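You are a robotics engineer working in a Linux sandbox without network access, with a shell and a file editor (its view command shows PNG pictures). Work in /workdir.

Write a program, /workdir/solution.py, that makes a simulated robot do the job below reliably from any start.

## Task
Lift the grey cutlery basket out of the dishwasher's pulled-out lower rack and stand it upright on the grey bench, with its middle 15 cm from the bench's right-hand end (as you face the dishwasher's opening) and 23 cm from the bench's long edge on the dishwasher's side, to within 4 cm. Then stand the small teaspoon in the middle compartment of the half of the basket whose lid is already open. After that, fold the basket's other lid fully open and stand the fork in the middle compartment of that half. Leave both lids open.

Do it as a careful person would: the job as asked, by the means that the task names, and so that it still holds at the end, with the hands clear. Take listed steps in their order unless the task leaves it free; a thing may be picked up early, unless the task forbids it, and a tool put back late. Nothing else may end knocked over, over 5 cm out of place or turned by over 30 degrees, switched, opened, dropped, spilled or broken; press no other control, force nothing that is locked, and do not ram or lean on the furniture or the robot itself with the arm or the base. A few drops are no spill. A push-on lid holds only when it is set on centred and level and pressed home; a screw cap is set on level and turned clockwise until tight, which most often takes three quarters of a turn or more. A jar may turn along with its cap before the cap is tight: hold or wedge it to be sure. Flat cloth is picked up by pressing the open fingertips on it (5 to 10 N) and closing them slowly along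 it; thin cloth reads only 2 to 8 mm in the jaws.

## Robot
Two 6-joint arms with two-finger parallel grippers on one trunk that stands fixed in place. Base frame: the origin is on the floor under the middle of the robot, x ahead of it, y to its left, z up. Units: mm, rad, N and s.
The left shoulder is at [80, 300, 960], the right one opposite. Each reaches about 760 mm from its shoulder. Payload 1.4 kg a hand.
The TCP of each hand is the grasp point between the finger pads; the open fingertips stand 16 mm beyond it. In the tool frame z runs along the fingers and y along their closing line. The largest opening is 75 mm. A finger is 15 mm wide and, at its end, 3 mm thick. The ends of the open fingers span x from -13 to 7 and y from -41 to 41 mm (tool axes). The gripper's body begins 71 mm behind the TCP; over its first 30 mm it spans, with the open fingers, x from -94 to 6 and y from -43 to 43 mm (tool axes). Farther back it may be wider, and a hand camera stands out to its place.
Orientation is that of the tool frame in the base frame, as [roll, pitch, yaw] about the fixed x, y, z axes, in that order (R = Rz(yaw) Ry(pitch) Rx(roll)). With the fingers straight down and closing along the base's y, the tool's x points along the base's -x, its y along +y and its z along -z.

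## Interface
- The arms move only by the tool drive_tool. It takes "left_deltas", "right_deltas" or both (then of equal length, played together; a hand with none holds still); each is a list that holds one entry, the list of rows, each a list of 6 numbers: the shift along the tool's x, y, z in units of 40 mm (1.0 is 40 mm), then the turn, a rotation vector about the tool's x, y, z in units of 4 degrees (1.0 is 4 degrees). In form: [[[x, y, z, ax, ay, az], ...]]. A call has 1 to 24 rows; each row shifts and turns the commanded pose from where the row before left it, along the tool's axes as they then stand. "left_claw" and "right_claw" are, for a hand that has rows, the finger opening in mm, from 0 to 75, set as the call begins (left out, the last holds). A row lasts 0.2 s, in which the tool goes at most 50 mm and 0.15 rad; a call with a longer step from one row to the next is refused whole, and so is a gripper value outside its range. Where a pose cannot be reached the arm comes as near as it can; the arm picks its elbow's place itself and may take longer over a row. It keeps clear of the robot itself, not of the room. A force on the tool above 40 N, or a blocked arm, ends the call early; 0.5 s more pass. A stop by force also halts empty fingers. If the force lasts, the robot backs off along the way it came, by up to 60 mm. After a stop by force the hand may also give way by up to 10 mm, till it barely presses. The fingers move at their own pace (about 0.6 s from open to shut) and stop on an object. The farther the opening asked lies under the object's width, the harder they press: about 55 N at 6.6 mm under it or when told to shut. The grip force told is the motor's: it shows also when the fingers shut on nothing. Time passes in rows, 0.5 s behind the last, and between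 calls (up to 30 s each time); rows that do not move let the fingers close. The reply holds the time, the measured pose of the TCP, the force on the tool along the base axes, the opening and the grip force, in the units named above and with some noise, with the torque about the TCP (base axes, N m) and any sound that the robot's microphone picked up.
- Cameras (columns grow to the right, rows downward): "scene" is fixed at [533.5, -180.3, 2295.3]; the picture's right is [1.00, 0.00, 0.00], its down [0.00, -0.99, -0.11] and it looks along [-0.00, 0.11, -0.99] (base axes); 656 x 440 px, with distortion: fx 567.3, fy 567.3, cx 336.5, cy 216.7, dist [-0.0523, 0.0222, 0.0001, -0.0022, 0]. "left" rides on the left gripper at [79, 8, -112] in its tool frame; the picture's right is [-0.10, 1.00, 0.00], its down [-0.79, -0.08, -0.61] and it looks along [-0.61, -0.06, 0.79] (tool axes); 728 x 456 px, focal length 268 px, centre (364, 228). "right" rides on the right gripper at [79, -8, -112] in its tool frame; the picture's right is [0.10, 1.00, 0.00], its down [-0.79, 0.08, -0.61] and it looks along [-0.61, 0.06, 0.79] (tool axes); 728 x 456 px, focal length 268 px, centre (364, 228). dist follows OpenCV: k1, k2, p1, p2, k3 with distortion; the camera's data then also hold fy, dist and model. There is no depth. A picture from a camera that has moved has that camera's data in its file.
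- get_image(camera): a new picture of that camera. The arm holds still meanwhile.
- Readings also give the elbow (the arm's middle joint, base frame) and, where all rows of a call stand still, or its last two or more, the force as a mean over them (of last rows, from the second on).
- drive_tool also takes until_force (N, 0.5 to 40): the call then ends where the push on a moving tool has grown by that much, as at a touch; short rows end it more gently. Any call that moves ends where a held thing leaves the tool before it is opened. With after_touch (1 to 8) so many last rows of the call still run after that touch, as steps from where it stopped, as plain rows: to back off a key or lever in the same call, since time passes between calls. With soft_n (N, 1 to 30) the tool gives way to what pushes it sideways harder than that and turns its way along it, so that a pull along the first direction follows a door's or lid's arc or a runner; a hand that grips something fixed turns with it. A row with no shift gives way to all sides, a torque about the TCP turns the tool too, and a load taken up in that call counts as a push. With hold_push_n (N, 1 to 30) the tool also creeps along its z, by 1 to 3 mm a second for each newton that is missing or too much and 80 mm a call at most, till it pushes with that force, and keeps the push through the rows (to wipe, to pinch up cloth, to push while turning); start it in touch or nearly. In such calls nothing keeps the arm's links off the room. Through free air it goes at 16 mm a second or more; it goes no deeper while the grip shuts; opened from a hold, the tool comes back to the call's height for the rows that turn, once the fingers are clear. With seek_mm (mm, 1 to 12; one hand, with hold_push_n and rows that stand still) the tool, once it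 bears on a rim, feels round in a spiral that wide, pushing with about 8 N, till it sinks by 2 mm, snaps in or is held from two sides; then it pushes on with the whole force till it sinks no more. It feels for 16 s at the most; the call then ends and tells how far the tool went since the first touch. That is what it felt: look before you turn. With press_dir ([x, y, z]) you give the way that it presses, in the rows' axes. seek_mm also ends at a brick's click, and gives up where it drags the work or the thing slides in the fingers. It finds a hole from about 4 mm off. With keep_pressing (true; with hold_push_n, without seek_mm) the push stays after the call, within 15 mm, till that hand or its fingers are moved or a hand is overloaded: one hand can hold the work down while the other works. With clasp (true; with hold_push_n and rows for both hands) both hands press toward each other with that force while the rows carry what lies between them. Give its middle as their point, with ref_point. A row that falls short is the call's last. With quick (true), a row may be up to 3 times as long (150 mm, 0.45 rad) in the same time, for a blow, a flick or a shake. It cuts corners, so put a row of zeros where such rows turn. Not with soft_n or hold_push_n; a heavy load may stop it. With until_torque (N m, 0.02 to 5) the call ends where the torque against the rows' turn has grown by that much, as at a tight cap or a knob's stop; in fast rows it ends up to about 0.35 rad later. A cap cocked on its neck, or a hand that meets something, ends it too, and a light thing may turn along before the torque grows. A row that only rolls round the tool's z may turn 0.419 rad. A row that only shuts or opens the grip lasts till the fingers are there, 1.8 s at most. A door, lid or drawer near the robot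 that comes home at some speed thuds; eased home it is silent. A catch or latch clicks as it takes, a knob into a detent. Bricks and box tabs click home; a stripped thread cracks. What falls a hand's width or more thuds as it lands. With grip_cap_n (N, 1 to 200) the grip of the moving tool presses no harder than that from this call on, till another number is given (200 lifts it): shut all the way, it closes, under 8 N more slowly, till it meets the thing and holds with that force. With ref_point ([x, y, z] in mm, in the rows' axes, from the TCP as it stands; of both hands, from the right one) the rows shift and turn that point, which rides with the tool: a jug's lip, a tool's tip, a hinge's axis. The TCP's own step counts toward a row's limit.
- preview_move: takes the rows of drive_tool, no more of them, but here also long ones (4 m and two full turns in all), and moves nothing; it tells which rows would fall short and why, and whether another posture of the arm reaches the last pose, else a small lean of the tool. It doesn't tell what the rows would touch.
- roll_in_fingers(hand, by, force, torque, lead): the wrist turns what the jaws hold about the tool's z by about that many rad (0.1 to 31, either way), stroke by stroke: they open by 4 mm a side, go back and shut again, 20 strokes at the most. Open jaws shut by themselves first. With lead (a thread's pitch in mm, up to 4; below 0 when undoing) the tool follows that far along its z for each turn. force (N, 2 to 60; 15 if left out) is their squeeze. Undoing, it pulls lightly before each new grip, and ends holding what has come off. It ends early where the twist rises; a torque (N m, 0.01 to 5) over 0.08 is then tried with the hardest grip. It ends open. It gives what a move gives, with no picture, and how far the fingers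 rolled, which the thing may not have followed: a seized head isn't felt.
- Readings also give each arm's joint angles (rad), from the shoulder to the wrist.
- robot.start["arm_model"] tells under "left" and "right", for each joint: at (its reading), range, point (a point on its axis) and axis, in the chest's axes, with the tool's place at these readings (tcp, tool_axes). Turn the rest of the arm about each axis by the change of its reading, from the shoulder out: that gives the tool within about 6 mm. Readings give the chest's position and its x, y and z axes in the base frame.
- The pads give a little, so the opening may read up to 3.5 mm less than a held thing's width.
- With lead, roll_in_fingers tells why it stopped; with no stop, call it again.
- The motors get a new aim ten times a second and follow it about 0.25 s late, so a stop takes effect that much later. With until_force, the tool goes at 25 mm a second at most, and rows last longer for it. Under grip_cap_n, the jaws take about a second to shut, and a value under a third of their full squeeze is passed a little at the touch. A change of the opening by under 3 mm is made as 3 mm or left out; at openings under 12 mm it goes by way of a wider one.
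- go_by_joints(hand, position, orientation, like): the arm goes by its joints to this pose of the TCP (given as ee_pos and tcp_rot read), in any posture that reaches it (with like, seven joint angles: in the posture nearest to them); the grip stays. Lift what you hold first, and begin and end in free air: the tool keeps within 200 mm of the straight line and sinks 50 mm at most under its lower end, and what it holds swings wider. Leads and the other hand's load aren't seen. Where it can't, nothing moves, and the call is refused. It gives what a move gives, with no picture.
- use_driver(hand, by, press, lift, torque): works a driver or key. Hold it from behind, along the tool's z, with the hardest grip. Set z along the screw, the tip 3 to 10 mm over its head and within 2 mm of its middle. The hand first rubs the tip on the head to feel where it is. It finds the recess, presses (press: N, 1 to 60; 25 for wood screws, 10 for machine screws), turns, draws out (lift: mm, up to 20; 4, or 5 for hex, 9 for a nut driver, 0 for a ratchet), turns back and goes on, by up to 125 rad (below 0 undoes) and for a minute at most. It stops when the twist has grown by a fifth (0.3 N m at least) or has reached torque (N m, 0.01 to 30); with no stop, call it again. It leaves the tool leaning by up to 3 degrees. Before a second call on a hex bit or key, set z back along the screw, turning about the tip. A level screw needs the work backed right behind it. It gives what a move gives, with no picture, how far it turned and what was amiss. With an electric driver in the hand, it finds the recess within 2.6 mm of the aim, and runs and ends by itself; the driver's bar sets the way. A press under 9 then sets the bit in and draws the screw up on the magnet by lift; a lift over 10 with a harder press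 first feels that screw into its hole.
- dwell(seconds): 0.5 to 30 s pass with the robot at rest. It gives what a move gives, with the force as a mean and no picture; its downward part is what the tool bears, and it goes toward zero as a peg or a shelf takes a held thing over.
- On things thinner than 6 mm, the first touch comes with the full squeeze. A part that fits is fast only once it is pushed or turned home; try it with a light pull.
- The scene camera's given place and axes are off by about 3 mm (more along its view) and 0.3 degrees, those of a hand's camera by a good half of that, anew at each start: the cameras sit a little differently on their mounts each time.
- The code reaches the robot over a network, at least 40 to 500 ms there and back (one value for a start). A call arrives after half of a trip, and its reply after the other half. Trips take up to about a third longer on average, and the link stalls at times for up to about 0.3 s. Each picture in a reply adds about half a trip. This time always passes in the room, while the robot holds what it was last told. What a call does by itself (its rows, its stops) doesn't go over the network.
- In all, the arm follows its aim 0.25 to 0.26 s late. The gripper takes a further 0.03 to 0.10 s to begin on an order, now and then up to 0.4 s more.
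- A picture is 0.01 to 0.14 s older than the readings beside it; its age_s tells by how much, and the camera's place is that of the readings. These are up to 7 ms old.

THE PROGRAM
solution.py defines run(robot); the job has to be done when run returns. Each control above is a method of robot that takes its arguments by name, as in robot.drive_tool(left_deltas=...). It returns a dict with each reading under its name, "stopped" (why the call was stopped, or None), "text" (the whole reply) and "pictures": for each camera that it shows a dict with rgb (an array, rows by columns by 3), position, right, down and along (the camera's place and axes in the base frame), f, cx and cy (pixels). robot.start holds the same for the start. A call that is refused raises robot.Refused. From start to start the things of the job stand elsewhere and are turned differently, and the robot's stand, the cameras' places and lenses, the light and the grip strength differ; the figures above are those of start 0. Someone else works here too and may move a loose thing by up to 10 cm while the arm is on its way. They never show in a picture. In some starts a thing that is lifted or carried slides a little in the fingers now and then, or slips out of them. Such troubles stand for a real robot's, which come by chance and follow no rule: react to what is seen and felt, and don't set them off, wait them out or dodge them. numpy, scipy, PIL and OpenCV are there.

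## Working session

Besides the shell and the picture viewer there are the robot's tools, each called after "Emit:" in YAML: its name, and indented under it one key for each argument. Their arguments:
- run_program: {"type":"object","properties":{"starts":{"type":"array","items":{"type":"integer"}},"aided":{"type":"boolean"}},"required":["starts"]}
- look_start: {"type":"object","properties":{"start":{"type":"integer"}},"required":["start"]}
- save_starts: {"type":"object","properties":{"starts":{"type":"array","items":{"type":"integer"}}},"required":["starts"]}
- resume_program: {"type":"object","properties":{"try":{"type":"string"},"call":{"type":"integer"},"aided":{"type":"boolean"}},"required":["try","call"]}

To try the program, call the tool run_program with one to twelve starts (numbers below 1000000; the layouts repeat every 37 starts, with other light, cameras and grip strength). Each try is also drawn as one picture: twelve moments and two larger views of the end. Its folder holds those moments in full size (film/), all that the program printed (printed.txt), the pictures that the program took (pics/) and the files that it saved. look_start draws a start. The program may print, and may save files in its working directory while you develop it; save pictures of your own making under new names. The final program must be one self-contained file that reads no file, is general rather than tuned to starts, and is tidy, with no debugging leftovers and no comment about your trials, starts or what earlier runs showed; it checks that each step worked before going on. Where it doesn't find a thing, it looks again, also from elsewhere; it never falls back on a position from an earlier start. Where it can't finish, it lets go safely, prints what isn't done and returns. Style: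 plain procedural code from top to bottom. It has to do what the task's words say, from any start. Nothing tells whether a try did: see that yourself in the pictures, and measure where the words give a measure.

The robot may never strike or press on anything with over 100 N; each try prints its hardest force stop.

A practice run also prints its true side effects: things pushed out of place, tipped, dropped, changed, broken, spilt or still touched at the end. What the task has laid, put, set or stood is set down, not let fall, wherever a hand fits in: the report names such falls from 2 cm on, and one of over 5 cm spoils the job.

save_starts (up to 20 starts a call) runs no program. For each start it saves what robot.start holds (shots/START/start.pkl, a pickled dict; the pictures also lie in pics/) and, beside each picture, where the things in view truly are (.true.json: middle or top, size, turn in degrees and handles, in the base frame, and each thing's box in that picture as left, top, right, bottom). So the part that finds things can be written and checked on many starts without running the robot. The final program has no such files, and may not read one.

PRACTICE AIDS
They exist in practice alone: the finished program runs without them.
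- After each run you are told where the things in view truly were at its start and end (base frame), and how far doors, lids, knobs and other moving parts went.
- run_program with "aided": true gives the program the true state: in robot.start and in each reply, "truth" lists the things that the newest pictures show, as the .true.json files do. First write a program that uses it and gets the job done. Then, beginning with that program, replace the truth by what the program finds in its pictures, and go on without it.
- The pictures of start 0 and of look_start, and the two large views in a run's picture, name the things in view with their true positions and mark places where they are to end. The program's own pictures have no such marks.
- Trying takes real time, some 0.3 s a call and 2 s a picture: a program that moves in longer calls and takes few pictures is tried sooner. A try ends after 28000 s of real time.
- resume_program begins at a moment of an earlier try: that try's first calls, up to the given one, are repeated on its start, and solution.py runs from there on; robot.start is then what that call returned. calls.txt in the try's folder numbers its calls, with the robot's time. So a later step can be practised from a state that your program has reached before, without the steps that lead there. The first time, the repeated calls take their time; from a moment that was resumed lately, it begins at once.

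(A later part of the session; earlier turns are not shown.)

```bash
cd /workdir; cat parts/45_looking* parts/50_basket*
```

```text
# ---------------------------------------------------------------- looking

def calibrate(hand):
    """Fits the offsets of the arm's joints to all that its camera has seen of the room's edges."""
    arm = ARM[hand]
    q, seen, weight = (np.array(column) for column in zip(*arm['sightings']))

    def misfit(offset):
        twist = spin_vector(seen @ tool_at(hand, q + offset)[:, :3, :3].transpose(0, 2, 1))
        stray = tool_at(hand, AT_WORK + offset)[:3, 3] - tool_at(hand, AT_WORK)[:3, 3]
        return np.r_[(weight @ twist[..., None]).ravel(), offset / OFFSET_SPREAD, stray / 6]
    arm['offset'] = least_squares(misfit, arm['offset'], loss='soft_l1', f_scale=1.5).x


def look(hand):
    """A picture from the hand's camera; it also improves the arm's calibration, unless the arm is loaded."""
    arm = ARM[hand]
    cam = camera_of(WORLD['robot'].get_image(camera=hand), hand)
    read = cam['pose'] @ inv(arm['mount'])
    q = joints_for(hand, read)
    hide_hand(cam, read, NOW[hand + '_opening'])
    cam['pose'] = true_tool(hand, q) @ arm['mount']
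    if not len(arm['load']):
        twist, doubt = camera_twist(cam, room_yaws())
        weight = inv(np.linalg.cholesky(doubt + np.eye(3) * (0.25 * DEG) ** 2))
        arm['sightings'].append((q, spin(twist) @ true_tool(hand, q)[:3, :3], weight))
        calibrate(hand)
    cam['pose'] = true_tool(hand, q) @ arm['mount']
    return cam


def room_yaws():
    return [heading(WORLD[name][:, 0]) for name in ('washer', 'bench')]


def look_from(hand, eye, points, near):
    """Takes a picture of the points from about the given place, in a posture not far from the near one."""
    mount, random, count = ARM[hand]['mount'], np.random.default_rng(len(ARM[hand]['sightings'])), 6000
    eyes = eye + random.normal(size=(count, 3)) * random.uniform(10, 90, (count, 1))
    way = unit(points.mean(0) - eyes)
    rot = pointing(heading(way.T), -np.arcsin(way[:, 2]), random.uniform(-np.pi, np.pi, count)) @ turn(1, random.uniform(0.1, 0.4, count))
    poses = pose_of(eyes - rot @ mount[:3, 3], rot)
    x, y, z = np.moveaxis((points - eyes[:, None]) @ rot @ mount[:3, :3], -1, 0)
    outside = np.maximum(np.maximum(np.abs(x / z) - 1.1, np.abs(y / z + 0.47) - 0.3), 0).max(1)
    q = joints_to_reach(hand, poses)
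    cost = norm(eyes - eye, axis=1) / 50 + norm(q - near, axis=1) + 50 * outside + 100 * (joint_room(q) < 4 * DEG)
    likely = np.argsort(cost)[:500]
    room = ease(hand, poses[likely, None], obstacles(hand), ARM[hand]['claw'], ARM[hand]['load'])
    if room.max() < 15:
        raise Setback('the %s arm finds no place to look from' % hand)
    travel(hand, poses[likely[np.argmin(cost[likely] + np.maximum(35 - room, 0) / 6 + 100 * (room < 15))]], within=None)
    return look(hand)


def scene_picture():
    cam = camera_of(WORLD['robot'].get_image(camera='scene'), 'scene')
    cam['pose'] = WORLD.setdefault('scene camera', cam['pose'])
    return cam


def look_from_above():
    """A picture from the scene camera, with both arms out of the way."""
    for hand in SIDE:
        park(hand)
    return scene_picture()


def survey():
    """Finds the dishwasher, the bench and the basket, and squares the scene camera with them."""
    for _ in range(3):
        cam = look_from_above()
        for squared in (False, True):
            found = find_dishwasher(cam)
            bench = find_bench(cam, found[0]) if found else None
            if bench is None:
                break
            WORLD.update(washer=found[0], basket=found[1], bench=bench)
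            if squared:
                return
            cam['pose'][:3, :3] = spin(camera_twist(cam, room_yaws())[0]) @ cam['pose'][:3, :3]
    raise Setback('the dishwasher, the basket or the bench is not in sight')


def spot_basket(cam):
    """Takes the basket's place from the scene camera's picture; tells whether it showed it."""
    for floor in (BENCH_TOP, RACK_FLOOR):
        for handle in teal_bars(cam, HANDLE, floor):
            basket = fit_basket(cam, facing(handle, 0, WORLD['basket'][:3, 0]), FROM_ABOVE) if floor_under(handle[:3, 3]) == floor else None
            if basket is not None:
                WORLD['basket'] = upright(basket[:3, 3], heading(basket[:, 0]))
                return True
    return False


def floor_under(place):
    """The height at which a basket would stand at the place: in the lower rack or on the open bench, else None."""
    x, y, _ = apply(inv(WORLD['washer']), place)
    if abs(x) < 300 and y < 138:
        return RACK_FLOOR if -400 < y < -40 else None
    return BENCH_TOP if within_bench(place) > 0 else None


def find_basket():
    """Finds the basket from above, in the rack or on the bench; if it does not show, the arms are parked differently."""
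    for _ in range(4):
        if spot_basket(look_from_above()):
            return
        WORLD['aside'] = 65 * DEG - WORLD['aside']
    raise Setback('the basket is not to be seen standing anywhere')


def note_basket(cam, trust=1.0):
    """Takes the basket's pose from a hand's picture; tells whether it showed the basket about where it should be.

    Of a small change, only the trusted part is taken over.
    """
    found = fit_basket(cam, WORLD['basket'], [14, 14, 10, 0.004, 0.004, 0.02])
    print('basket seen', None if found is None else (found - WORLD['basket'])[:3, 3], np.array(getattr(fit_basket, 'info', [0])[:3]) * [100, 100, 1])  #D
    if found is None or norm((found - WORLD['basket'])[:2, 3]) > 35:
        return False
    change = (found - WORLD['basket'])[:3, 3]
    WORLD['basket'] = shifted(found, (trust - 1) * change * (norm(change) < 20))
    return True


def handle_in_view(hand, poses):
    """Whether the hand's camera has most of the basket's handle broadside before it from each of the tool poses."""
    basket = inv(poses @ ARM[hand]['mount']) @ WORLD['basket']
    points = apply_each(basket, HANDLE)
    x, y, z = np.moveaxis(points, -1, 0)
    broadside = np.abs(np.sum(unit(points[:, 6]) * basket[:, :3, 1], 1)) < 0.7
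    return broadside & (((np.abs(x) < 1.25 * z) & (-0.78 * z < y) & (y < -0.05 * z)).mean(1) > 0.68)


def confirm_basket(cam, trust=1.0):
    """Like note_basket; where the basket is not in its place, sees from above where it is, and gives the step up."""
    if not note_basket(cam, trust):
        spot_basket(scene_picture())
        raise Setback('the %s hand does not see the basket where it was' % cam['name'])


def measure_basket(hand, pose, half=None):
    """Measures the basket from the side of one half, with the camera of a hand that is bound for the pose; gives the picture."""
    half = half or np.sign(apply(inv(WORLD['basket']), links(hand, AT_WORK)[1])[0])
    points = [(x, y, z) for x, z in ((0, 215), (half * 75, 128)) for y in (-115, 115)]
    eye = np.array([(200, 0, 300), (240, 50, 260), (180, -50, 370)])[WORLD['setbacks'] % 3] * [half, 1, 1]
    cam = look_from(hand, apply(WORLD['basket'], eye), apply(WORLD['basket'], points), joints_to_reach(hand, pose))
    confirm_basket(cam)
    return cam


def measure_lid(hand, pose, half):
    """Like measure_basket; notes and gives the angle of that half's lid."""
    cam = measure_basket(hand, pose, half)
    angle, fit = lid_angle(cam, WORLD['basket'], half)
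    print('lid', half, angle / DEG, fit)  #D
    if fit < 0.3:
        raise Setback('the lid is not to be seen clearly')
    WORLD['lids'][half] = min(angle, LID_OPEN)
    return angle


def find_piece(name):
    """Looks for the piece on the bench, first from above, then from nearby with a hand's camera; tells whether it is there."""
    def leads(finds):
        return [pose[:3, 3] for merit, kind, pose in sorted(finds, key=lambda find: -find[0] - 0.2 * (find[1] == name)) if merit > 0.11]

    places, tried = leads(find_cutlery(look_from_above(), np.array([330, 0]), 520, 0.1))[:3], []
    places += list(apply(WORLD['bench'], [(x, y, 0) for y in (450, 620, 260, 80) for x in (90, 320)]))
    while places and len(tried) < 14:
        place = places.pop(0)
        if any(norm(place - before) < 40 for before in tried):
            continue
        tried.append(place)
        hand = 'left' if place[1] > -60 else 'right'
        park(other(hand))
        square = place + np.array([(-90, 0, 0), (90, 0, 0), (0, -90, 0), (0, 90, 0)])
        try:
            finds = find_cutlery(look_from(hand, place + [0, 0, 300], square, AT_WORK), place, 200, 6)
        except Setback:
            continue
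        seen = {kind: pose for merit, kind, pose in finds[::-1] if merit > 0.26}
        WORLD['lying'].update({kind: pose for kind, pose in seen.items() if kind == name or kind not in {**WORLD['standing'], **WORLD['lying']}})
        print('find', name, place, [(kind, round(merit, 2), pose[:2, 3].round()) for merit, kind, pose in finds if merit > 0.08])  #D
        if name in seen:
            return True
        places = leads([find for find in finds if find[0] <= 0.26])[:1] + places
    return False
# ---------------------------------------------------------------- the basket

def basket_goal():
    return apply(WORLD['bench'], [150, 230, 0])


def bar_grips():
    """Tool poses in the basket's frame that pinch the bar from above and below, coming over the shut lid."""
    skew, roll = combinations(np.arange(-60, 61, 5) * DEG, [np.pi / 2, -np.pi / 2])
    grips = backed(pose_of([0, 0, BAR_MIDDLE], pointing(np.pi + skew, 0, roll)), 7)
    balls = hand_balls(45)[16:]
    gaps = box_distance(obstacles(None, skip=('bar',)), apply_each(WORLD['basket'] @ grips, balls[:, :3])) - balls[:, 3]
    if gaps.min(1).max() < 3:
        raise Setback('the handle of the basket cannot be reached')
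    return grips[gaps.min(1) >= 3]


def top_grips():
    """Tool poses in the basket's frame that pinch the sides of the bar from above, beside the lids' tabs."""
    y, slope, roll = combinations([-35, 35], np.arange(50, 131, 10) * DEG, [0, np.pi])
    return pose_of(np.c_[0 * y, y, 203 + 0 * y], pointing(np.pi / 2, slope, roll)) @ pose_of(-FINGERTIP)


def top_marks(stands):
    """Marks for holding the basket from above, by stand, hand and grip."""
    poses = (stands[:, None] @ top_grips()).reshape(-1, 4, 4)
    ways = np.stack([poses, backed(poses, 50)], 1)
    marks = np.stack([ease(hand, ways, around_basket(hand), 50).reshape(len(stands), -1) for hand in SIDE], 1)
    return np.minimum(marks, 30) - 15 * np.abs(top_grips()[:, 1, 2])


def leaning(stands, lean):
    return stands @ pose_of([0, 0, 0], turn(1, -lean))


def righting(stands):
    """How the handle moves when a basket that leans in these poses comes down flat."""
    return (turn(2, heading(stands[..., :3, 0].T).T) - stands[..., :3, :3]) @ [81, 0, BAR_MIDDLE]


def hold_marks(stands, grips, leans=LEANS):
    """Marks for holding the basket where it stands, by stand, hand, grip and how far it leans away from the hand."""
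    leant = leaning(stands[:, None, None], leans)
    poses = leant @ grips[:, None]
    ways = np.stack([shifted(backed(poses, DRAW_BACK), righting(leant)), poses, shifted(poses, [0, 0, 170])], 3).reshape(-1, 3, 4, 4)
    marks = np.stack([ease(hand, ways, around_basket(hand), 45).reshape(len(stands), len(grips), -1) for hand in SIDE], 1)
    return np.minimum(marks, 30) - 6 * np.abs(grips[:, None, 1, 2]) - 60 * leans


def stands_at_goal():
    """For each way the basket may face, its roomiest pose at the goal, and that room."""
    yaws = heading(WORLD['washer'][:, 0]) + np.arange(0, 360, 10) * DEG
    yaw, dx, dy = combinations(yaws, np.arange(-30, 31, 4), np.arange(-30, 31, 4))
    stands = upright(basket_goal() + np.c_[dx, dy, 0 * dx], yaw)
    room = np.minimum(room_to_stand('basket', stands), 1.2 * (36 - np.hypot(dx, dy))).reshape(len(yaws), -1)
    return stands.reshape(len(yaws), -1, 4, 4)[range(len(yaws)), room.argmax(1)], room.max(1)


def prospects(stand):
    """A mark for how well the rest of the job can be done with the basket standing so."""
    shut, opened = {'basket': stand}, {'basket': stand, 'lids': BOTH_OPEN}
    standing = [max(supposing(opened, plan_standing, hand, name, end_grips(name)[0])[0] for hand in SIDE) for name in CUTLERY]
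    return min(supposing(shut, plan_lid, 1)[0], 2.5 * min(standing))


def plan_stand():
    """The basket's pose at the goal that leaves the most room for setting it down and for the rest of the job."""
    grips = bar_grips()
    stands, room = stands_at_goal()
    here, there = hold_marks(WORLD['basket'][None], grips, LEANS[:1]), hold_marks(stands, grips)
    worth = np.minimum(room, np.maximum(np.minimum(here, there).max((1, 2, 3)), 0) + 10)
    judged = []
    while worth.argmax() not in judged:
        judged.append(worth.argmax())
        worth[judged[-1]] = min(worth.max(), prospects(stands[judged[-1]]))
    print('stand', stands[worth.argmax()][:3, 3], heading(stands[worth.argmax()][:, 0]) / DEG, 'worth', worth.max(), room[worth.argmax()], len(judged))  #D
    return stands[worth.argmax()]


def level_way(hand, start, stand, grip):
    """Tool poses that carry the basket level from the start to above the stand on the roomiest of many bows, or None."""
    ways = bows(start, shifted(stand @ grip, [0, 0, start[2, 3] - BENCH_TOP - BAR_MIDDLE]), 400, [105, 105, 45, 0.6])
    marks = ease(hand, ways[:, ::-3], around_basket(hand), 14, carried('basket', shifted(grip, [0, 0, SAG])))
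    return ways[np.argmax(np.minimum(marks, 35) - np.linspace(0, 8, len(ways)))] if marks.max() > 4 else None


def plan_carry():
    """The hand, the grip and the basket's pose for setting it down: at its stand, or where it can be taken on from above."""
    grips, direct = bar_grips(), WORLD['stand'][None]
    here = hold_marks(WORLD['basket'][None], grips, LEANS[:1])
    x, y, yaw = combinations(np.arange(100, 520, 40), np.arange(130, 620, 40), np.arange(0, 360, 20) * DEG)
    others = WORLD['bench'] @ upright(np.c_[x, y, 0 * x], yaw)
    others = others[supposing({'lying': {}}, room_to_stand, 'basket', others) > 20]
    onward = np.minimum(top_marks(others), top_marks(direct)).max((1, 2))
    for stands, most in ((direct, np.array([30])), (others, onward)):
        marks = np.minimum(np.minimum(here, hold_marks(stands, grips)), most[:, None, None, None])
        cost = np.array([apart(stand, WORLD['stand'], 150) / 10 for stand in stands]) + 15 * (room_to_stand('basket', stands) < 20)
        worth = marks - cost[:, None, None, None] - 1000 * (marks < 0)
        for place in zip(*np.unravel_index(np.argsort(-worth, axis=None)[:12], marks.shape)):
            hand, grip, stand = list(SIDE)[place[1]], grips[place[2]], leaning(stands[place[0]], LEANS[place[3]])
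            if marks[place] > 0 and level_way(hand, shifted(WORLD['basket'] @ grip, [0, 0, LIFT]), stand, grip) is not None:
                print('carry', hand, grip[:3, 2] * 57, grip[2, 1], LEANS[place[3]] / DEG, stand[:3, 3], heading(stand[:, 0]) / DEG, marks[place])  #D
                return hand, grip, stand
    raise Setback('there is no way to bring the basket to its place')


def take_basket(hand, grip):
    """Grips the basket by its handle and lifts it."""
    if measure_lid(hand, WORLD['basket'] @ grip, 1) > LID_OPEN / 2:
        raise Setback('a lid stands in the way of the handle')
    viewpoint = WORLD['basket'] @ grip @ pose_of([55, 0, -80])
    if ease(hand, viewpoint[None, None], obstacles(hand), 75)[0] > 15:
        travel(hand, viewpoint, claw=75)
        confirm_basket(look(hand))
    travel(hand, backed(WORLD['basket'] @ grip, 45), claw=45)
    glide(hand, backed(WORLD['basket'] @ grip, 25), within=1.5)
    glide(hand, WORLD['basket'] @ grip, step=10, within=1.5)
    take_hold(hand, 'basket', grip)
    glide(hand, shifted(tool_aimed(hand), [0, 0, LIFT]), step=12, within=None)
    show(hand, 'lifted')  #D
    check_grip(hand, 'basket')


def sight_held_basket(hand):
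    """Sees from above where the basket hangs, and notes that as the hand's grip on it."""
    check_grip(hand, 'basket')
    held = held_pose(hand)
    seen = fit_basket(scene_picture(), held, [15, 15, 2, 0.01, 0.01, 0.1])
    if seen is not None:
        miss = (seen - held)[:3] @ [0, 0, BAR_MIDDLE, 1] * [1, 1, 0]
        print('held miss', miss, (heading(seen[:, 0]) - heading(held[:, 0])) / DEG)  #D
        twist = turn(2, heading(seen[:, 0]) - heading(held[:, 0]))
        note_hold(hand, 'basket', inv(pose_of(held[:3, 3] + miss, twist @ held[:3, :3])) @ tool_now(hand))


def set_basket_down(hand, stand):
    """Carries the basket to the stand, lowers it there and draws the hand back."""
    way = level_way(hand, tool_aimed(hand), stand, ARM[hand]['grip'])
    if way is None:
        raise Setback('there is no room to carry the basket')
    glide(hand, way, step=20, within=None)
    for height in (205, 190, 130, 75, 30):
        sag = lag(hand)
        glide(hand, shifted(stand @ ARM[hand]['grip'], [0, 0, height - sag]), step=15, within=None)
        show(hand, 'foot miss %s' % (held_pose(hand) - stand)[:3, 3])  #D
        if lag(hand) > max(sag, 0) + 12:
            raise Setback('the basket meets something on its way down')
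        if height in (205, 130):
            sight_held_basket(hand)
    sink_to_touch(hand, 100, firmly=1.5)
    show(hand, 'touch')  #D
    if held_pose(hand)[2, 3] > BENCH_TOP + 35:
        raise Setback('the basket rests on something other than the bench')
    WORLD['basket'] = upright(stand[:3, 3], heading(stand[:, 0]))
    glide(hand, shifted(tool_aimed(hand), righting(stand)), step=4, within=None)
    show(hand, 'righted')  #D
    let_go(hand, 36)
    show(hand, 'let go')  #D
    glide(hand, backed(tool_aimed(hand), DRAW_BACK), step=12, within=None)


def plan_shift():
    """The hand, the top grip and the basket's poses for bringing it low over the bench to its stand, or part of the way."""
    spread = min(apart(WORLD['basket'], WORLD['stand'], 150) / 200, 1) * np.array([70, 70, 0, 0.4])
    ways, plans = bows(WORLD['basket'], WORLD['stand'], 500, spread), []
    room = room_to_stand('basket', shifted(ways, [0, 0, HOP]).reshape(-1, 4, 4)).reshape(len(ways), -1)
    roomy = np.minimum(room, 20).mean(1) + np.minimum(room.min(1), 20) - np.linspace(0, 6, len(ways))
    for k in np.argsort(-roomy)[:8]:
        so_far = np.minimum.accumulate(top_marks(np.concatenate([[WORLD['basket']], ways[k]])))[1:]
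        marks = np.minimum(so_far, 100 * (room_to_stand('basket', ways[k])[:, None, None] + 3))
        worth = marks + whim(marks.shape) + roomy[k] + 25 * np.arange(len(marks))[:, None, None] - 2000 * (marks < 0)
        last, side, grip = np.unravel_index(worth.argmax(), worth.shape)
        plans.append((worth.max(), marks[last, side, grip], list(SIDE)[side], top_grips()[grip], ways[k, :last + 1]))
    _, mark, hand, grip, way = max(plans, key=lambda plan: plan[0])
    print('shift', len(way), len(ways[0]), mark, hand, apply(grip, FINGERTIP), grip[:3, 2], 'room', room.min(1).max())  #D
    if mark < 0:
        raise Setback('there is no way to bring the basket to its place')
    return hand, grip, way


def shift_basket():
    """Takes the basket by its handle from above and brings it toward its stand."""
    hand, grip, way = plan_shift()
    from_above = WORLD['basket']
    measure_basket(hand, backed(from_above @ grip, 45))
    way = shifted(way, (WORLD['basket'] - from_above)[:3, 3])
    travel(hand, backed(WORLD['basket'] @ grip, 50), claw=50)
    glide(hand, backed(WORLD['basket'] @ grip, 28), step=12, within=1.5)
    glide(hand, WORLD['basket'] @ grip, step=8, within=None)
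    show(hand, 'at bar')  #D
    if lag(hand) > 7:
        raise Setback('the %s hand does not come round the handle' % hand)
    take_hold(hand, 'basket', grip)
    show(hand, 'holds')  #D
    glide(hand, shifted(tool_aimed(hand), [0, 0, HOP]), step=8)
    show(hand, 'hop')  #D
    for part in np.array_split(shifted(way, [0, 0, HOP]), 1 + len(way) // 6):
        glide(hand, part @ grip, step=12, within=None)
        show(hand, 'carried')  #D
        if apart(tool_aimed(hand), tool_now(hand), 100) > 20:
            raise Setback('the basket meets something on its way')
        settle(hand, 3)
    check_grip(hand, 'basket')
    glide(hand, shifted(way[-1] @ grip, [0, 0, 15]), step=8, within=None)
    sink_to_touch(hand, 60, firmly=1.5)
    show(hand, 'touch')  #D
    WORLD['basket'] = way[-1]
    let_go(hand, 45)
    glide(hand, backed(tool_aimed(hand), 50), step=12, within=None)


def place_basket():
    """Sees to it that the basket stands at its goal."""
    for _ in range(5):
        find_basket()
        print('basket off by', (WORLD['basket'][:3, 3] - basket_goal()))  #D
        if WORLD['basket'][2, 3] > BENCH_TOP + 40:
            WORLD['stand'] = supposing({'lying': {}}, plan_stand)
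            hand, grip, stand = plan_carry()
            for name in list(WORLD['lying']):
                make_room(name, upright(stand[:3, 3], heading(stand[:, 0])))
            take_basket(hand, grip)
            set_basket_down(hand, stand)
        elif apart(WORLD['basket'], WORLD['stand'], 110) > 15 + 5 * WORLD['setbacks'] or norm((WORLD['basket'][:3, 3] - basket_goal())[:2]) > 35:
            shift_basket()
        else:
            return
    raise Setback('the basket does not stand at its place')
```

```bash
cd /workdir; cat parts/55_lids* parts/90_run*
```

```text
# ---------------------------------------------------------------- the lids

def plan_lid(half, count=3000):
    """The mark, hand and tool poses of the best way for shut fingers to come under the lid's tab and sweep it open."""
    random, basket, start = np.random.default_rng(0), WORLD['basket'], WORLD['lids'][half]
    skew, pitch, roll = random.uniform([-1.2, 0, -np.pi], [1.2, 0.6, np.pi], (count, 3)).T
    rot = basket[:3, :3] @ pointing(np.pi * (half > 0) + skew, pitch, roll)
    tips = [apply(hinge(basket, half, start), [[TAB_END + 22, 0, -26], [TAB_END - 5, 0, -24], [TAB_END - 5, 0, 8]])]
    tips += [apply(hinge(basket, half, angle), [[LID_WIDTH + 1, 0, 0]]) for angle in np.linspace(min(start + 0.3, LID_OPEN), LID_OPEN, 6)]
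    tips += [apply(hinge(basket, half, LID_OPEN), [[TAB_END, 0, -45]])]
    ways = pose_of(np.vstack(tips) - (rot @ FINGERTIP)[:, None], rot[:, None])
    options = []
    for hand in SIDE:
        marks = ease(hand, ways[:, [0, 1, 5, -2, -1]], around_basket(hand), 0)
        able = np.flatnonzero(marks > 0)
        if len(able):
            close = supposing({'lids': BOTH_OPEN}, obstacles, hand)
            marks[able] = np.minimum(marks[able], 4 * ease(hand, ways[able][:, [1, 3, 5, -2]], close, 0, tips=False))
        choice = np.argmax(np.minimum(marks, 30) - 30 * pitch - 8 * np.maximum(np.cos(roll), 0) - 15 * np.abs(skew) - 100 * (marks < 5))
        options.append((marks[choice] - 4 * abs(skew[choice]) - 100 * (marks[choice] < 0), hand, ways[choice]))
    return max(options, key=lambda option: option[0])


def open_lid(half):
    """Sees to it that the lid of the half stands fully open."""
    for _ in range(3):
        place_basket()
        mark, hand, way = plan_lid(half)
        if measure_lid(hand, way[-1], half) > LID_OPEN - 7 * DEG:
            return
        mark, sweeper, way = plan_lid(half)
        print('lid plan', mark, sweeper, (inv(WORLD['basket']) @ way[0])[:3, 2] * 57)  #D
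        if mark < -20:
            raise Setback('the lid is out of reach')
        if sweeper == hand:
            set_claw(hand, 0)
            travel(hand, way[0], within=1.5)
            glide(hand, way[1], step=8, within=1.5)
            glide(hand, way[2:-1], step=6, within=None)
            show(hand, 'swept')  #D
            WORLD['lids'][half] = LID_OPEN
            glide(hand, way[-1], step=12, within=None)
    raise Setback('the lid is not fully open')
# ---------------------------------------------------------------- the job

def get_bearings():
    """Surveys the room, calibrates both arms, and notes where the cutlery lies."""
    survey()
    for hand in SIDE:
        look(hand)
    for name in CUTLERY:
        if name not in WORLD['lying']:
            find_piece(name)


def check_the_end():
    """Makes sure that the lids are still open and the basket in its place."""
    for half in (1, -1):
        open_lid(half)
    place_basket()


def recover():
    for hand in SIDE:
        for _ in range(3):
            try:
                come_free(hand)
                break
            except Exception as trouble:
                print('While coming free:', trouble)


def attempt(step, *args):
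    """Runs a step, and after a setback again; tells whether it was done."""
    for setbacks in range(10):
        WORLD['setbacks'] = setbacks
        try:
            if any(arm['holds'] for arm in ARM.values()):
                raise Setback('a hand is not free')
            step(*args)
            return True
        except Exception as trouble:
            print('Setback:', trouble)
            _note(trouble)  #D
            recover()
    return False


def run(robot):
    NOW.update(robot.start)
    WORLD.update(robot=robot, aside=0, lying={}, standing={}, lids={1: 0, -1: LID_OPEN})
    for hand in SIDE:
        mount = inv(read_pose(hand)) @ camera_of(robot.start, hand)['pose']
        ARM[hand] = {'offset': np.zeros(6), 'sightings': [], 'mount': mount, 'claw': 75, 'holds': None, 'load': NO_LOAD, 'trail': []}
        rest_where_it_is(hand)
    steps = [('find the dishwasher, the basket and the bench', get_bearings),
             ('stand the basket on the bench', place_basket),
             ('see that the first lid is open', open_lid, -1),
             ('stand the teaspoon in the basket', stand_piece, 'teaspoon'),
             ('open the second lid', open_lid, 1),
             ('stand the fork in the basket', stand_piece, 'fork'),
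             ('check the result', check_the_end)]
    while steps and attempt(*steps[0][1:]):
        steps.pop(0)
    for hand in SIDE:
        attempt(park, hand)
    print('Not done: ' + '; '.join(step[0] for step in steps) if steps else 'Done.')
```

```bash
cd /workdir; cat parts/60_cutlery*
```

```text
# ---------------------------------------------------------------- the cutlery

def piece_grips(places, slopes):
    """Tool poses in a lying piece's frame, with the fingertips and nothing else on the bench at places along it.

    The fingers point toward the head and down by the slopes.
    """
    place, slope, roll = combinations(places, np.array(slopes) * DEG, [np.pi, 0])
    grips = pose_of(np.c_[place, 0 * place, 7 * np.abs(np.cos(slope))], pointing(0 * slope, slope, roll)) @ pose_of(-FINGERTIP)
    balls = hand_balls(0)[16:]
    return grips[(apply_each(grips, balls[:, :3])[..., 2] - balls[:, 3] - 0.08 * norm(balls[:, :3] - FINGERTIP, axis=1)).min(1) > 0]


def end_grips(name):
    """Grips near the handle's end, from which the piece can be lowered into the basket."""
    return piece_grips(END_GRIPS[name], [56, 48, 64, 74])


def relay_grips(name):
    """Grips for laying the piece elsewhere."""
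    return piece_grips(RELAY_GRIPS[name], [48, 56, 64, 74, 82, 90, 98, 106, 116, 124, 132])


def head_of(name):
    return CUTLERY[name][-1] * [1, 0, 1]


def pick_marks(hand, name, places, grips):
    """Marks for taking or laying the piece at each place with each grip; at a pinch the fingers may push the other piece aside."""
    poses, skip = (places[:, None] @ grips).reshape(-1, 4, 4), CUTLERY if WORLD['setbacks'] > 3 else [name]
    return ease(hand, raised(poses, (-12, 40, 90)), obstacles(hand, skip=('bench', *skip)), 50).reshape(len(places), -1)


def poised(name, poses):
    """Tool poses from which the piece goes into the basket: over its half's rim, well away from lid and handle."""
    return shifted(poses, WORLD['basket'][:3, :3] @ [25 * HALF[name], 0, 150])


def plan_standing(hand, name, grip, rounds=3, slack=0):
    """The mark and the tool's pose in the basket's frame at which the piece, so gripped, stands best in its compartment.

    A try tells how the piece leans and is turned, and where its head is; each round scatters new tries round the best ones.
    The head is aimed at the outer part of the compartment, because it tends to droop inward in the fingers.
    It counts against a pose if the hand's camera does not see the piece or the basket's handle on the way.
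    With slack, for a basket that stands close to the robot, the piece may lean more and its head may stay higher.
    """
    random, boxes, load = np.random.default_rng(0), obstacles(hand, skip=('bench',)), carried(name, grip)
    low = np.array([-0.35, -0.35, -3.5, 46, -10, 7]) - slack * np.array([0.08, 0, 0, 0, 3, 0])
    high = np.array([0.35, 0.35, 3.5, 58, 10, 17]) + slack * np.array([0.08, 0, 0, 0, 3, 8])
    tries = random.uniform(low, high, (2500 + 5000 * slack, 6))
    for done in range(rounds + 1):
        rot = spin(tries[:, :3] * [1, 1, 0]) @ turn(2, tries[:, 2]) @ turn(1, np.pi / 2)
        poses = WORLD['basket'] @ pose_of(tries[:, 3:] * [HALF[name], 1, 1] - rot @ head_of(name), rot) @ grip
        ways = np.concatenate([raised(poses, range(0, 126, 25)), poised(name, poses[:, None])], 1) if done else poses[:, None]
        marks = ease(hand, ways, boxes, 24, load) - 5 * ~handle_in_view(hand, poised(name, poses)) - 3 * (grip[2, 0] < 0)
        best = np.argsort(10 * np.square(tries[:, :2]).sum(1) - 0.15 * tries[:, 3] + 0.2 * tries[:, 5] - marks)[:8]
        scatter = random.normal(size=(12, 8, 6)) * np.linspace(0, 0.8 ** done, 12)[:, None, None] * [0.08, 0.08, 0.25, 4, 5, 3]
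        tries = np.clip(tries[best] + scatter, low, high).reshape(-1, 6)
    return marks[best[0]], inv(WORLD['basket']) @ poses[best[0]]


def standing_options(name):
    """(mark, hand, grip) for the ways to stand the piece in the basket that are about as good as the best, which is first."""
    options = [(plan_standing(hand, name, grip)[0], hand, grip) for hand in SIDE for grip in end_grips(name)]
    options.sort(key=lambda option: -option[0])
    return [option for option in options if option[0] > min(options[0][0] - 1.5, 9)]


def sight_held_piece(hand):
    """Looks how the piece sits in the hand, and notes that if it shows clearly; gives the picture."""
    name, grip = ARM[hand]['holds'], ARM[hand]['grip']
    check_grip(hand, name)
    cam = look(hand)
    tool = cam['pose'] @ inv(ARM[hand]['mount'])
    pose, strength = track_piece(cam, name, tool @ inv(grip), apply(grip, FINGERTIP), [7, 1.5, 0.5, 0.01, 0.004, 0.025])
    change = inv(tool @ inv(grip)) @ pose  #D
    print('in hand', round(float(strength), 2), change[:3, 3], spin_vector(change[:3, :3]) / DEG)  #D
    if strength > 0.4:
        note_hold(hand, name, inv(pose) @ tool)
    return cam


def pick_up(hand, name, hold, skew=np.eye(4)):
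    """Takes the piece from the bench."""
    park(other(hand))
    lying, grip = WORLD['lying'][name], skew @ hold
    over = shifted(lying @ grip, [0, 0, 70])
    set_claw(hand, 75)
    cam = look_from(hand, (over @ ARM[hand]['mount'])[:3, 3], apply(lying, CUTLERY[name][[0, -1]] * [1.1, 0, 1]), joints_to_reach(hand, over))
    finds = [pose for merit, kind, pose in find_cutlery(cam, lying[:3, 3], 130, 7) if kind == name and merit > 0.22]
    if not finds:
        del WORLD['lying'][name]
        raise Setback('the %s is not where it was' % name)
    WORLD['lying'][name] = lying = finds[0]
    print(name, 'seen', lying[:3, 3], heading(lying[:, 0]) / DEG)  #D
    if pick_marks(hand, name, lying[None], grip[None]).max() < 0:
        raise Setback('the %s cannot be taken that way' % name)
    travel(hand, shifted(lying @ grip, [0, 0, 45]), claw=50)
    glide(hand, shifted(lying @ grip, [0, 0, 24]), step=12, within=1.5)
    lying, strength = track_piece(look(hand), name, WORLD['lying'].pop(name), np.zeros(3), [4, 3, 1.5, 1e-3, 1e-3, 0.03])
    print(name, 'tracked', lying[:3, 3], heading(lying[:, 0]) / DEG, strength)  #D
    if strength < 0.06:
        raise Setback('the %s is not where it was' % name)
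    glide(hand, shifted(lying @ grip, [0, 0, 14]), step=12, within=1.5)
    sink_to_touch(hand, 48, BENCH_TOP + grip[2, 3])
    show(hand, 'touch')  #D
    take_hold(hand, name, hold)
    print('sits', (inv(lying) @ tool_now(hand))[:3, 3], grip[:3, 3], NOW[hand + '_opening'])  #D
    glide(hand, shifted(tool_aimed(hand), [0, 0, 80]), step=12)
    sight_held_piece(hand)


def lay_down(hand, place):
    name, pose = ARM[hand]['holds'], place @ ARM[hand]['grip']
    travel(hand, shifted(pose, [0, 0, 60]))
    glide(hand, shifted(pose, [0, 0, 22]), step=12)
    check_grip(hand, name)
    sink_to_touch(hand, 60, pose[2, 3])
    let_go(hand, 40)
    WORLD['lying'][name] = place
    glide(hand, shifted(tool_aimed(hand), [0, 0, 70]), step=15, within=None)


def taking_marks(hand, name):
    """For each relay grip, the best mark for taking the piece where it lies, and the skew at which the hand comes for it.

    The closing fingers turn the piece by that skew and may roll it over, so a skew never gets a good mark.
    """
    lying, grips, angles = WORLD['lying'][name], relay_grips(name), np.arange(-45, 46, 15)[:, None]
    tips = (grips @ pose_of(FINGERTIP))[:, :3, 3]
    skews = upright(tips, angles * DEG) @ pose_of(-tips)
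    marks = pick_marks(hand, name, lying[None], (skews @ grips).reshape(-1, 4, 4)).reshape(len(angles), -1)
    room = room_to_stand(name, lying @ skews.reshape(-1, 4, 4)).reshape(marks.shape)
    marks = np.minimum(marks, np.where(angles, 11, 36)) - 0.1 * np.abs(angles) - np.maximum(min(room_to_stand(name, lying[None])[0], 5) - room, 0)
    return marks.max(0), skews[marks.argmax(0), range(len(grips))]


def best_relay(name, places, ready):
    """The mark, hand, grip, skew and place for laying the piece at one of the places; ready marks each for what follows."""
    lying, grips, plans = WORLD['lying'][name], relay_grips(name), []
    awkward = 8 * np.abs(grips[:, 0, 2]) + 3 * ((grips @ pose_of(FINGERTIP))[:, 0, 3] > -40) + whim(len(grips))
    for hand in SIDE:
        taking, skews = taking_marks(hand, name)
        laying = np.minimum(pick_marks(hand, name, places, grips), 36)
        marks = np.minimum(np.minimum(taking, laying), ready[:, None])
        worth = marks + 0.3 * (taking + laying) + 0.7 * np.minimum(ready, 50)[:, None] - awkward - 100 * (marks < 3)
        place, grip = np.unravel_index(np.argmax(worth - 0.02 * norm(places[:, None, :3, 3] - lying[:3, 3], axis=2)), worth.shape)
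        plans.append((marks[place, grip], hand, grips[grip], skews[grip], places[place]))
    return max(plans, key=lambda plan: plan[0])


def free_places(name, step, turn_step):
    """Poses on the bench with room for the piece."""
    x, y, yaw = combinations(np.arange(60, 480, step), np.arange(60, 700, step), np.arange(0, 360, turn_step) * DEG)
    places = WORLD['bench'] @ upright(np.c_[x, y, 0 * x], yaw)
    return places[room_to_stand(name, places) > 36]


def ready_places(name, options):
    """The places from which one of the options takes the piece most easily, and their marks."""
    places = free_places(name, 15, 5)
    marks = np.max([pick_marks(hand, name, places, grip[None])[:, 0] for _, hand, grip in options[:3]], 0)
    best = np.argsort(-marks)[:150]
    return places[best], marks[best]


def plan_relay(name, places, ready):
    """Like best_relay; where no grip will do for that, for a place on the way."""
    direct = best_relay(name, places, ready)
    if direct[0] > min(10, 0.5 * ready.max()):
        return direct
    midway, grips = free_places(name, 60, 30), relay_grips(name)
    onward = [np.minimum(pick_marks(hand, name, midway, grips), np.minimum(pick_marks(hand, name, places, grips), ready[:, None]).max(0))
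              for hand in SIDE]
    return max(direct, best_relay(name, midway, np.max(onward, (0, 2)) - 4), key=lambda plan: plan[0])


def make_room(name, first_stand):
    """Lays the piece elsewhere if the basket would be set down on it, or would make it hard to take."""
    later = {'basket': WORLD['stand'], 'lids': BOTH_OPEN, 'standing': {'teaspoon': -1} if name == 'fork' else {}}
    feet, balls = (inv([first_stand, WORLD['stand']]), np.array([(81, 113, 30)] * 2)), balls_of(name)[:, :3]
    room = box_distance(feet, apply(WORLD['lying'][name], balls)).min()
    now = max(taking_marks(hand, name)[0].max() for hand in SIDE)
    then = max(supposing(later, taking_marks, hand, name)[0].max() for hand in SIDE)
    print('room for', name, now, then, room)  #D
    if room < 12 or then < min(now - 5, 18):
        places = supposing(later, free_places, name, 60, 30)
        ready = np.max([supposing(later, pick_marks, hand, name, places, relay_grips(name)) for hand in SIDE], (0, 2))
        free = np.minimum(room_to_stand(name, places), box_distance(feet, apply_each(places, balls)).min(1))
        mark, hand, grip, skew, place = best_relay(name, places, np.minimum(ready, free) - 10)
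        print('early relay', name, mark, hand, place[:3, 3], heading(place[:, 0]) / DEG, grip[:3, 2], heading(skew[:, 0]) / DEG)  #D
        if mark > (0 if room < 12 else then):
            pick_up(hand, name, grip, skew)
            lay_down(hand, place)
        elif room < 0:
            raise Setback('the %s lies where the basket is to stand' % name)


def poise_piece(hand):
    """Brings the held piece over its compartment; gives the tool's pose in the basket's frame at which it will stand there."""
    name = ARM[hand]['holds']
    within_basket = plan_standing(hand, name, ARM[hand]['grip'])[1]
    measure_basket(hand, poised(name, WORLD['basket'] @ within_basket))
    check_grip(hand, name)
    travel(hand, poised(name, WORLD['basket'] @ within_basket))
    cam = sight_held_piece(hand)
    if handle_in_view(hand, tool_now(hand)[None])[0]:
        confirm_basket(cam, 0.5)
    for slack in range(3):
        mark, within_basket = plan_standing(hand, name, ARM[hand]['grip'], 6, slack)
        print('standing', mark, within_basket[:3, 3], slack)  #D
        if mark > 4:
            break
    if mark < -3:
        raise Setback('the %s does not fit in as it is held' % name)
    travel(hand, poised(name, WORLD['basket'] @ within_basket), within=None)
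    glide(hand, shifted(WORLD['basket'] @ within_basket, [0, 0, 135]), step=12)
    if handle_in_view(hand, tool_now(hand)[None])[0]:
        note_basket(look(hand), 0.5)
    return within_basket


def foot_in_basket(hand):
    return apply(inv(WORLD['basket']) @ held_pose(hand), head_of(ARM[hand]['holds']))


def lower_piece(hand, pose):
    """Lowers the held piece, head first, to the floor of its compartment, or nearly so where the arm goes no deeper."""
    name, highest = ARM[hand]['holds'], 26
    try:
        for height in (125, 90, 50, 15):
            glide(hand, shifted(pose, [0, 0, height]), step=10, within=1.5 if height > 50 else None)
            show(hand, 'foot %s' % foot_in_basket(hand))  #D
            if lag(hand) > 12:
                raise Setback('the %s meets something on its way in' % name)
        rest = foot_in_basket(hand)[2] - 8
        sink_to_touch(hand, rest + 42, tool_now(hand)[2, 3] - rest)
    except OutOfReach:
        highest = 38 + WORLD['setbacks']
    show(hand, 'touch %s %s' % (foot_in_basket(hand), highest))  #D
    x, y, z = foot_in_basket(hand)
    if abs(x - 41 * HALF[name]) > 38 or abs(y) > 28 or not -12 < z < highest:
        raise Setback('the %s is not on the floor of its compartment' % name)


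def put_in_basket(hand):
    """Stands the held piece in its compartment; if it slips out while its head is still above the walls, it is looked for."""
    name = ARM[hand]['holds']
    within_basket = poise_piece(hand)
    pose = WORLD['basket'] @ within_basket
    check_grip(hand, name)
    try:
        lower_piece(hand, pose)
    except Setback:
        if NOW[hand + '_opening'] > EMPTY and 'left the tool' not in str(NOW['stopped']):
            raise
        print('The %s slipped out of the fingers on its way into the compartment.' % name)
        show(hand, 'slipped %s' % foot_in_basket(hand))  #D
    inside = foot_in_basket(hand)[2] < 80
    let_go(hand, 24)
    glide(hand, shifted(pose, [0, 0, 125]), step=10, within=None)
    if inside or not find_piece(name):
        WORLD['standing'][name] = HALF[name]


def stand_piece(name):
    """Sees to it that the piece stands in the middle compartment of its half."""
    relaid = False
    for _ in range(4):
        if name in WORLD['standing']:
            return
        if name not in WORLD['lying'] and not find_piece(name):
            raise Setback('the %s is not to be seen on the bench' % name)
        place_basket()
        options = standing_options(name)
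        marks = np.minimum([pick_marks(hand, name, WORLD['lying'][name][None], grip[None]).max() for _, hand, grip in options], 30)
        print(name, 'options', ' '.join('%.0f%s%.0f/%.0f%s' % (m, h[0], np.arcsin(-g[2, 2]) / DEG, apply(g, FINGERTIP)[0], 'u' if g[2, 0] < 0 else '') for m, h, g in options), np.array(marks))  #D
        able = marks > (3 if relaid else 12)
        if able.any():
            _, hand, grip = options[np.argmax(marks + 2 * np.array([option[0] for option in options]) + whim(len(options)) + 100 * able)]
            pick_up(hand, name, grip)
            put_in_basket(hand)
        else:
            mark, hand, grip, skew, place = plan_relay(name, *ready_places(name, options))
            print('relay', name, mark, hand, place[:3, 3], heading(place[:, 0]) / DEG, grip[:3, 2], heading(skew[:, 0]) / DEG)  #D
            if mark < 0:
                del WORLD['lying'][name]
                raise Setback('the %s is out of reach' % name)
            pick_up(hand, name, grip, skew)
            lay_down(hand, place)
            relaid = True
    raise Setback('the %s is not in the basket' % name)
```

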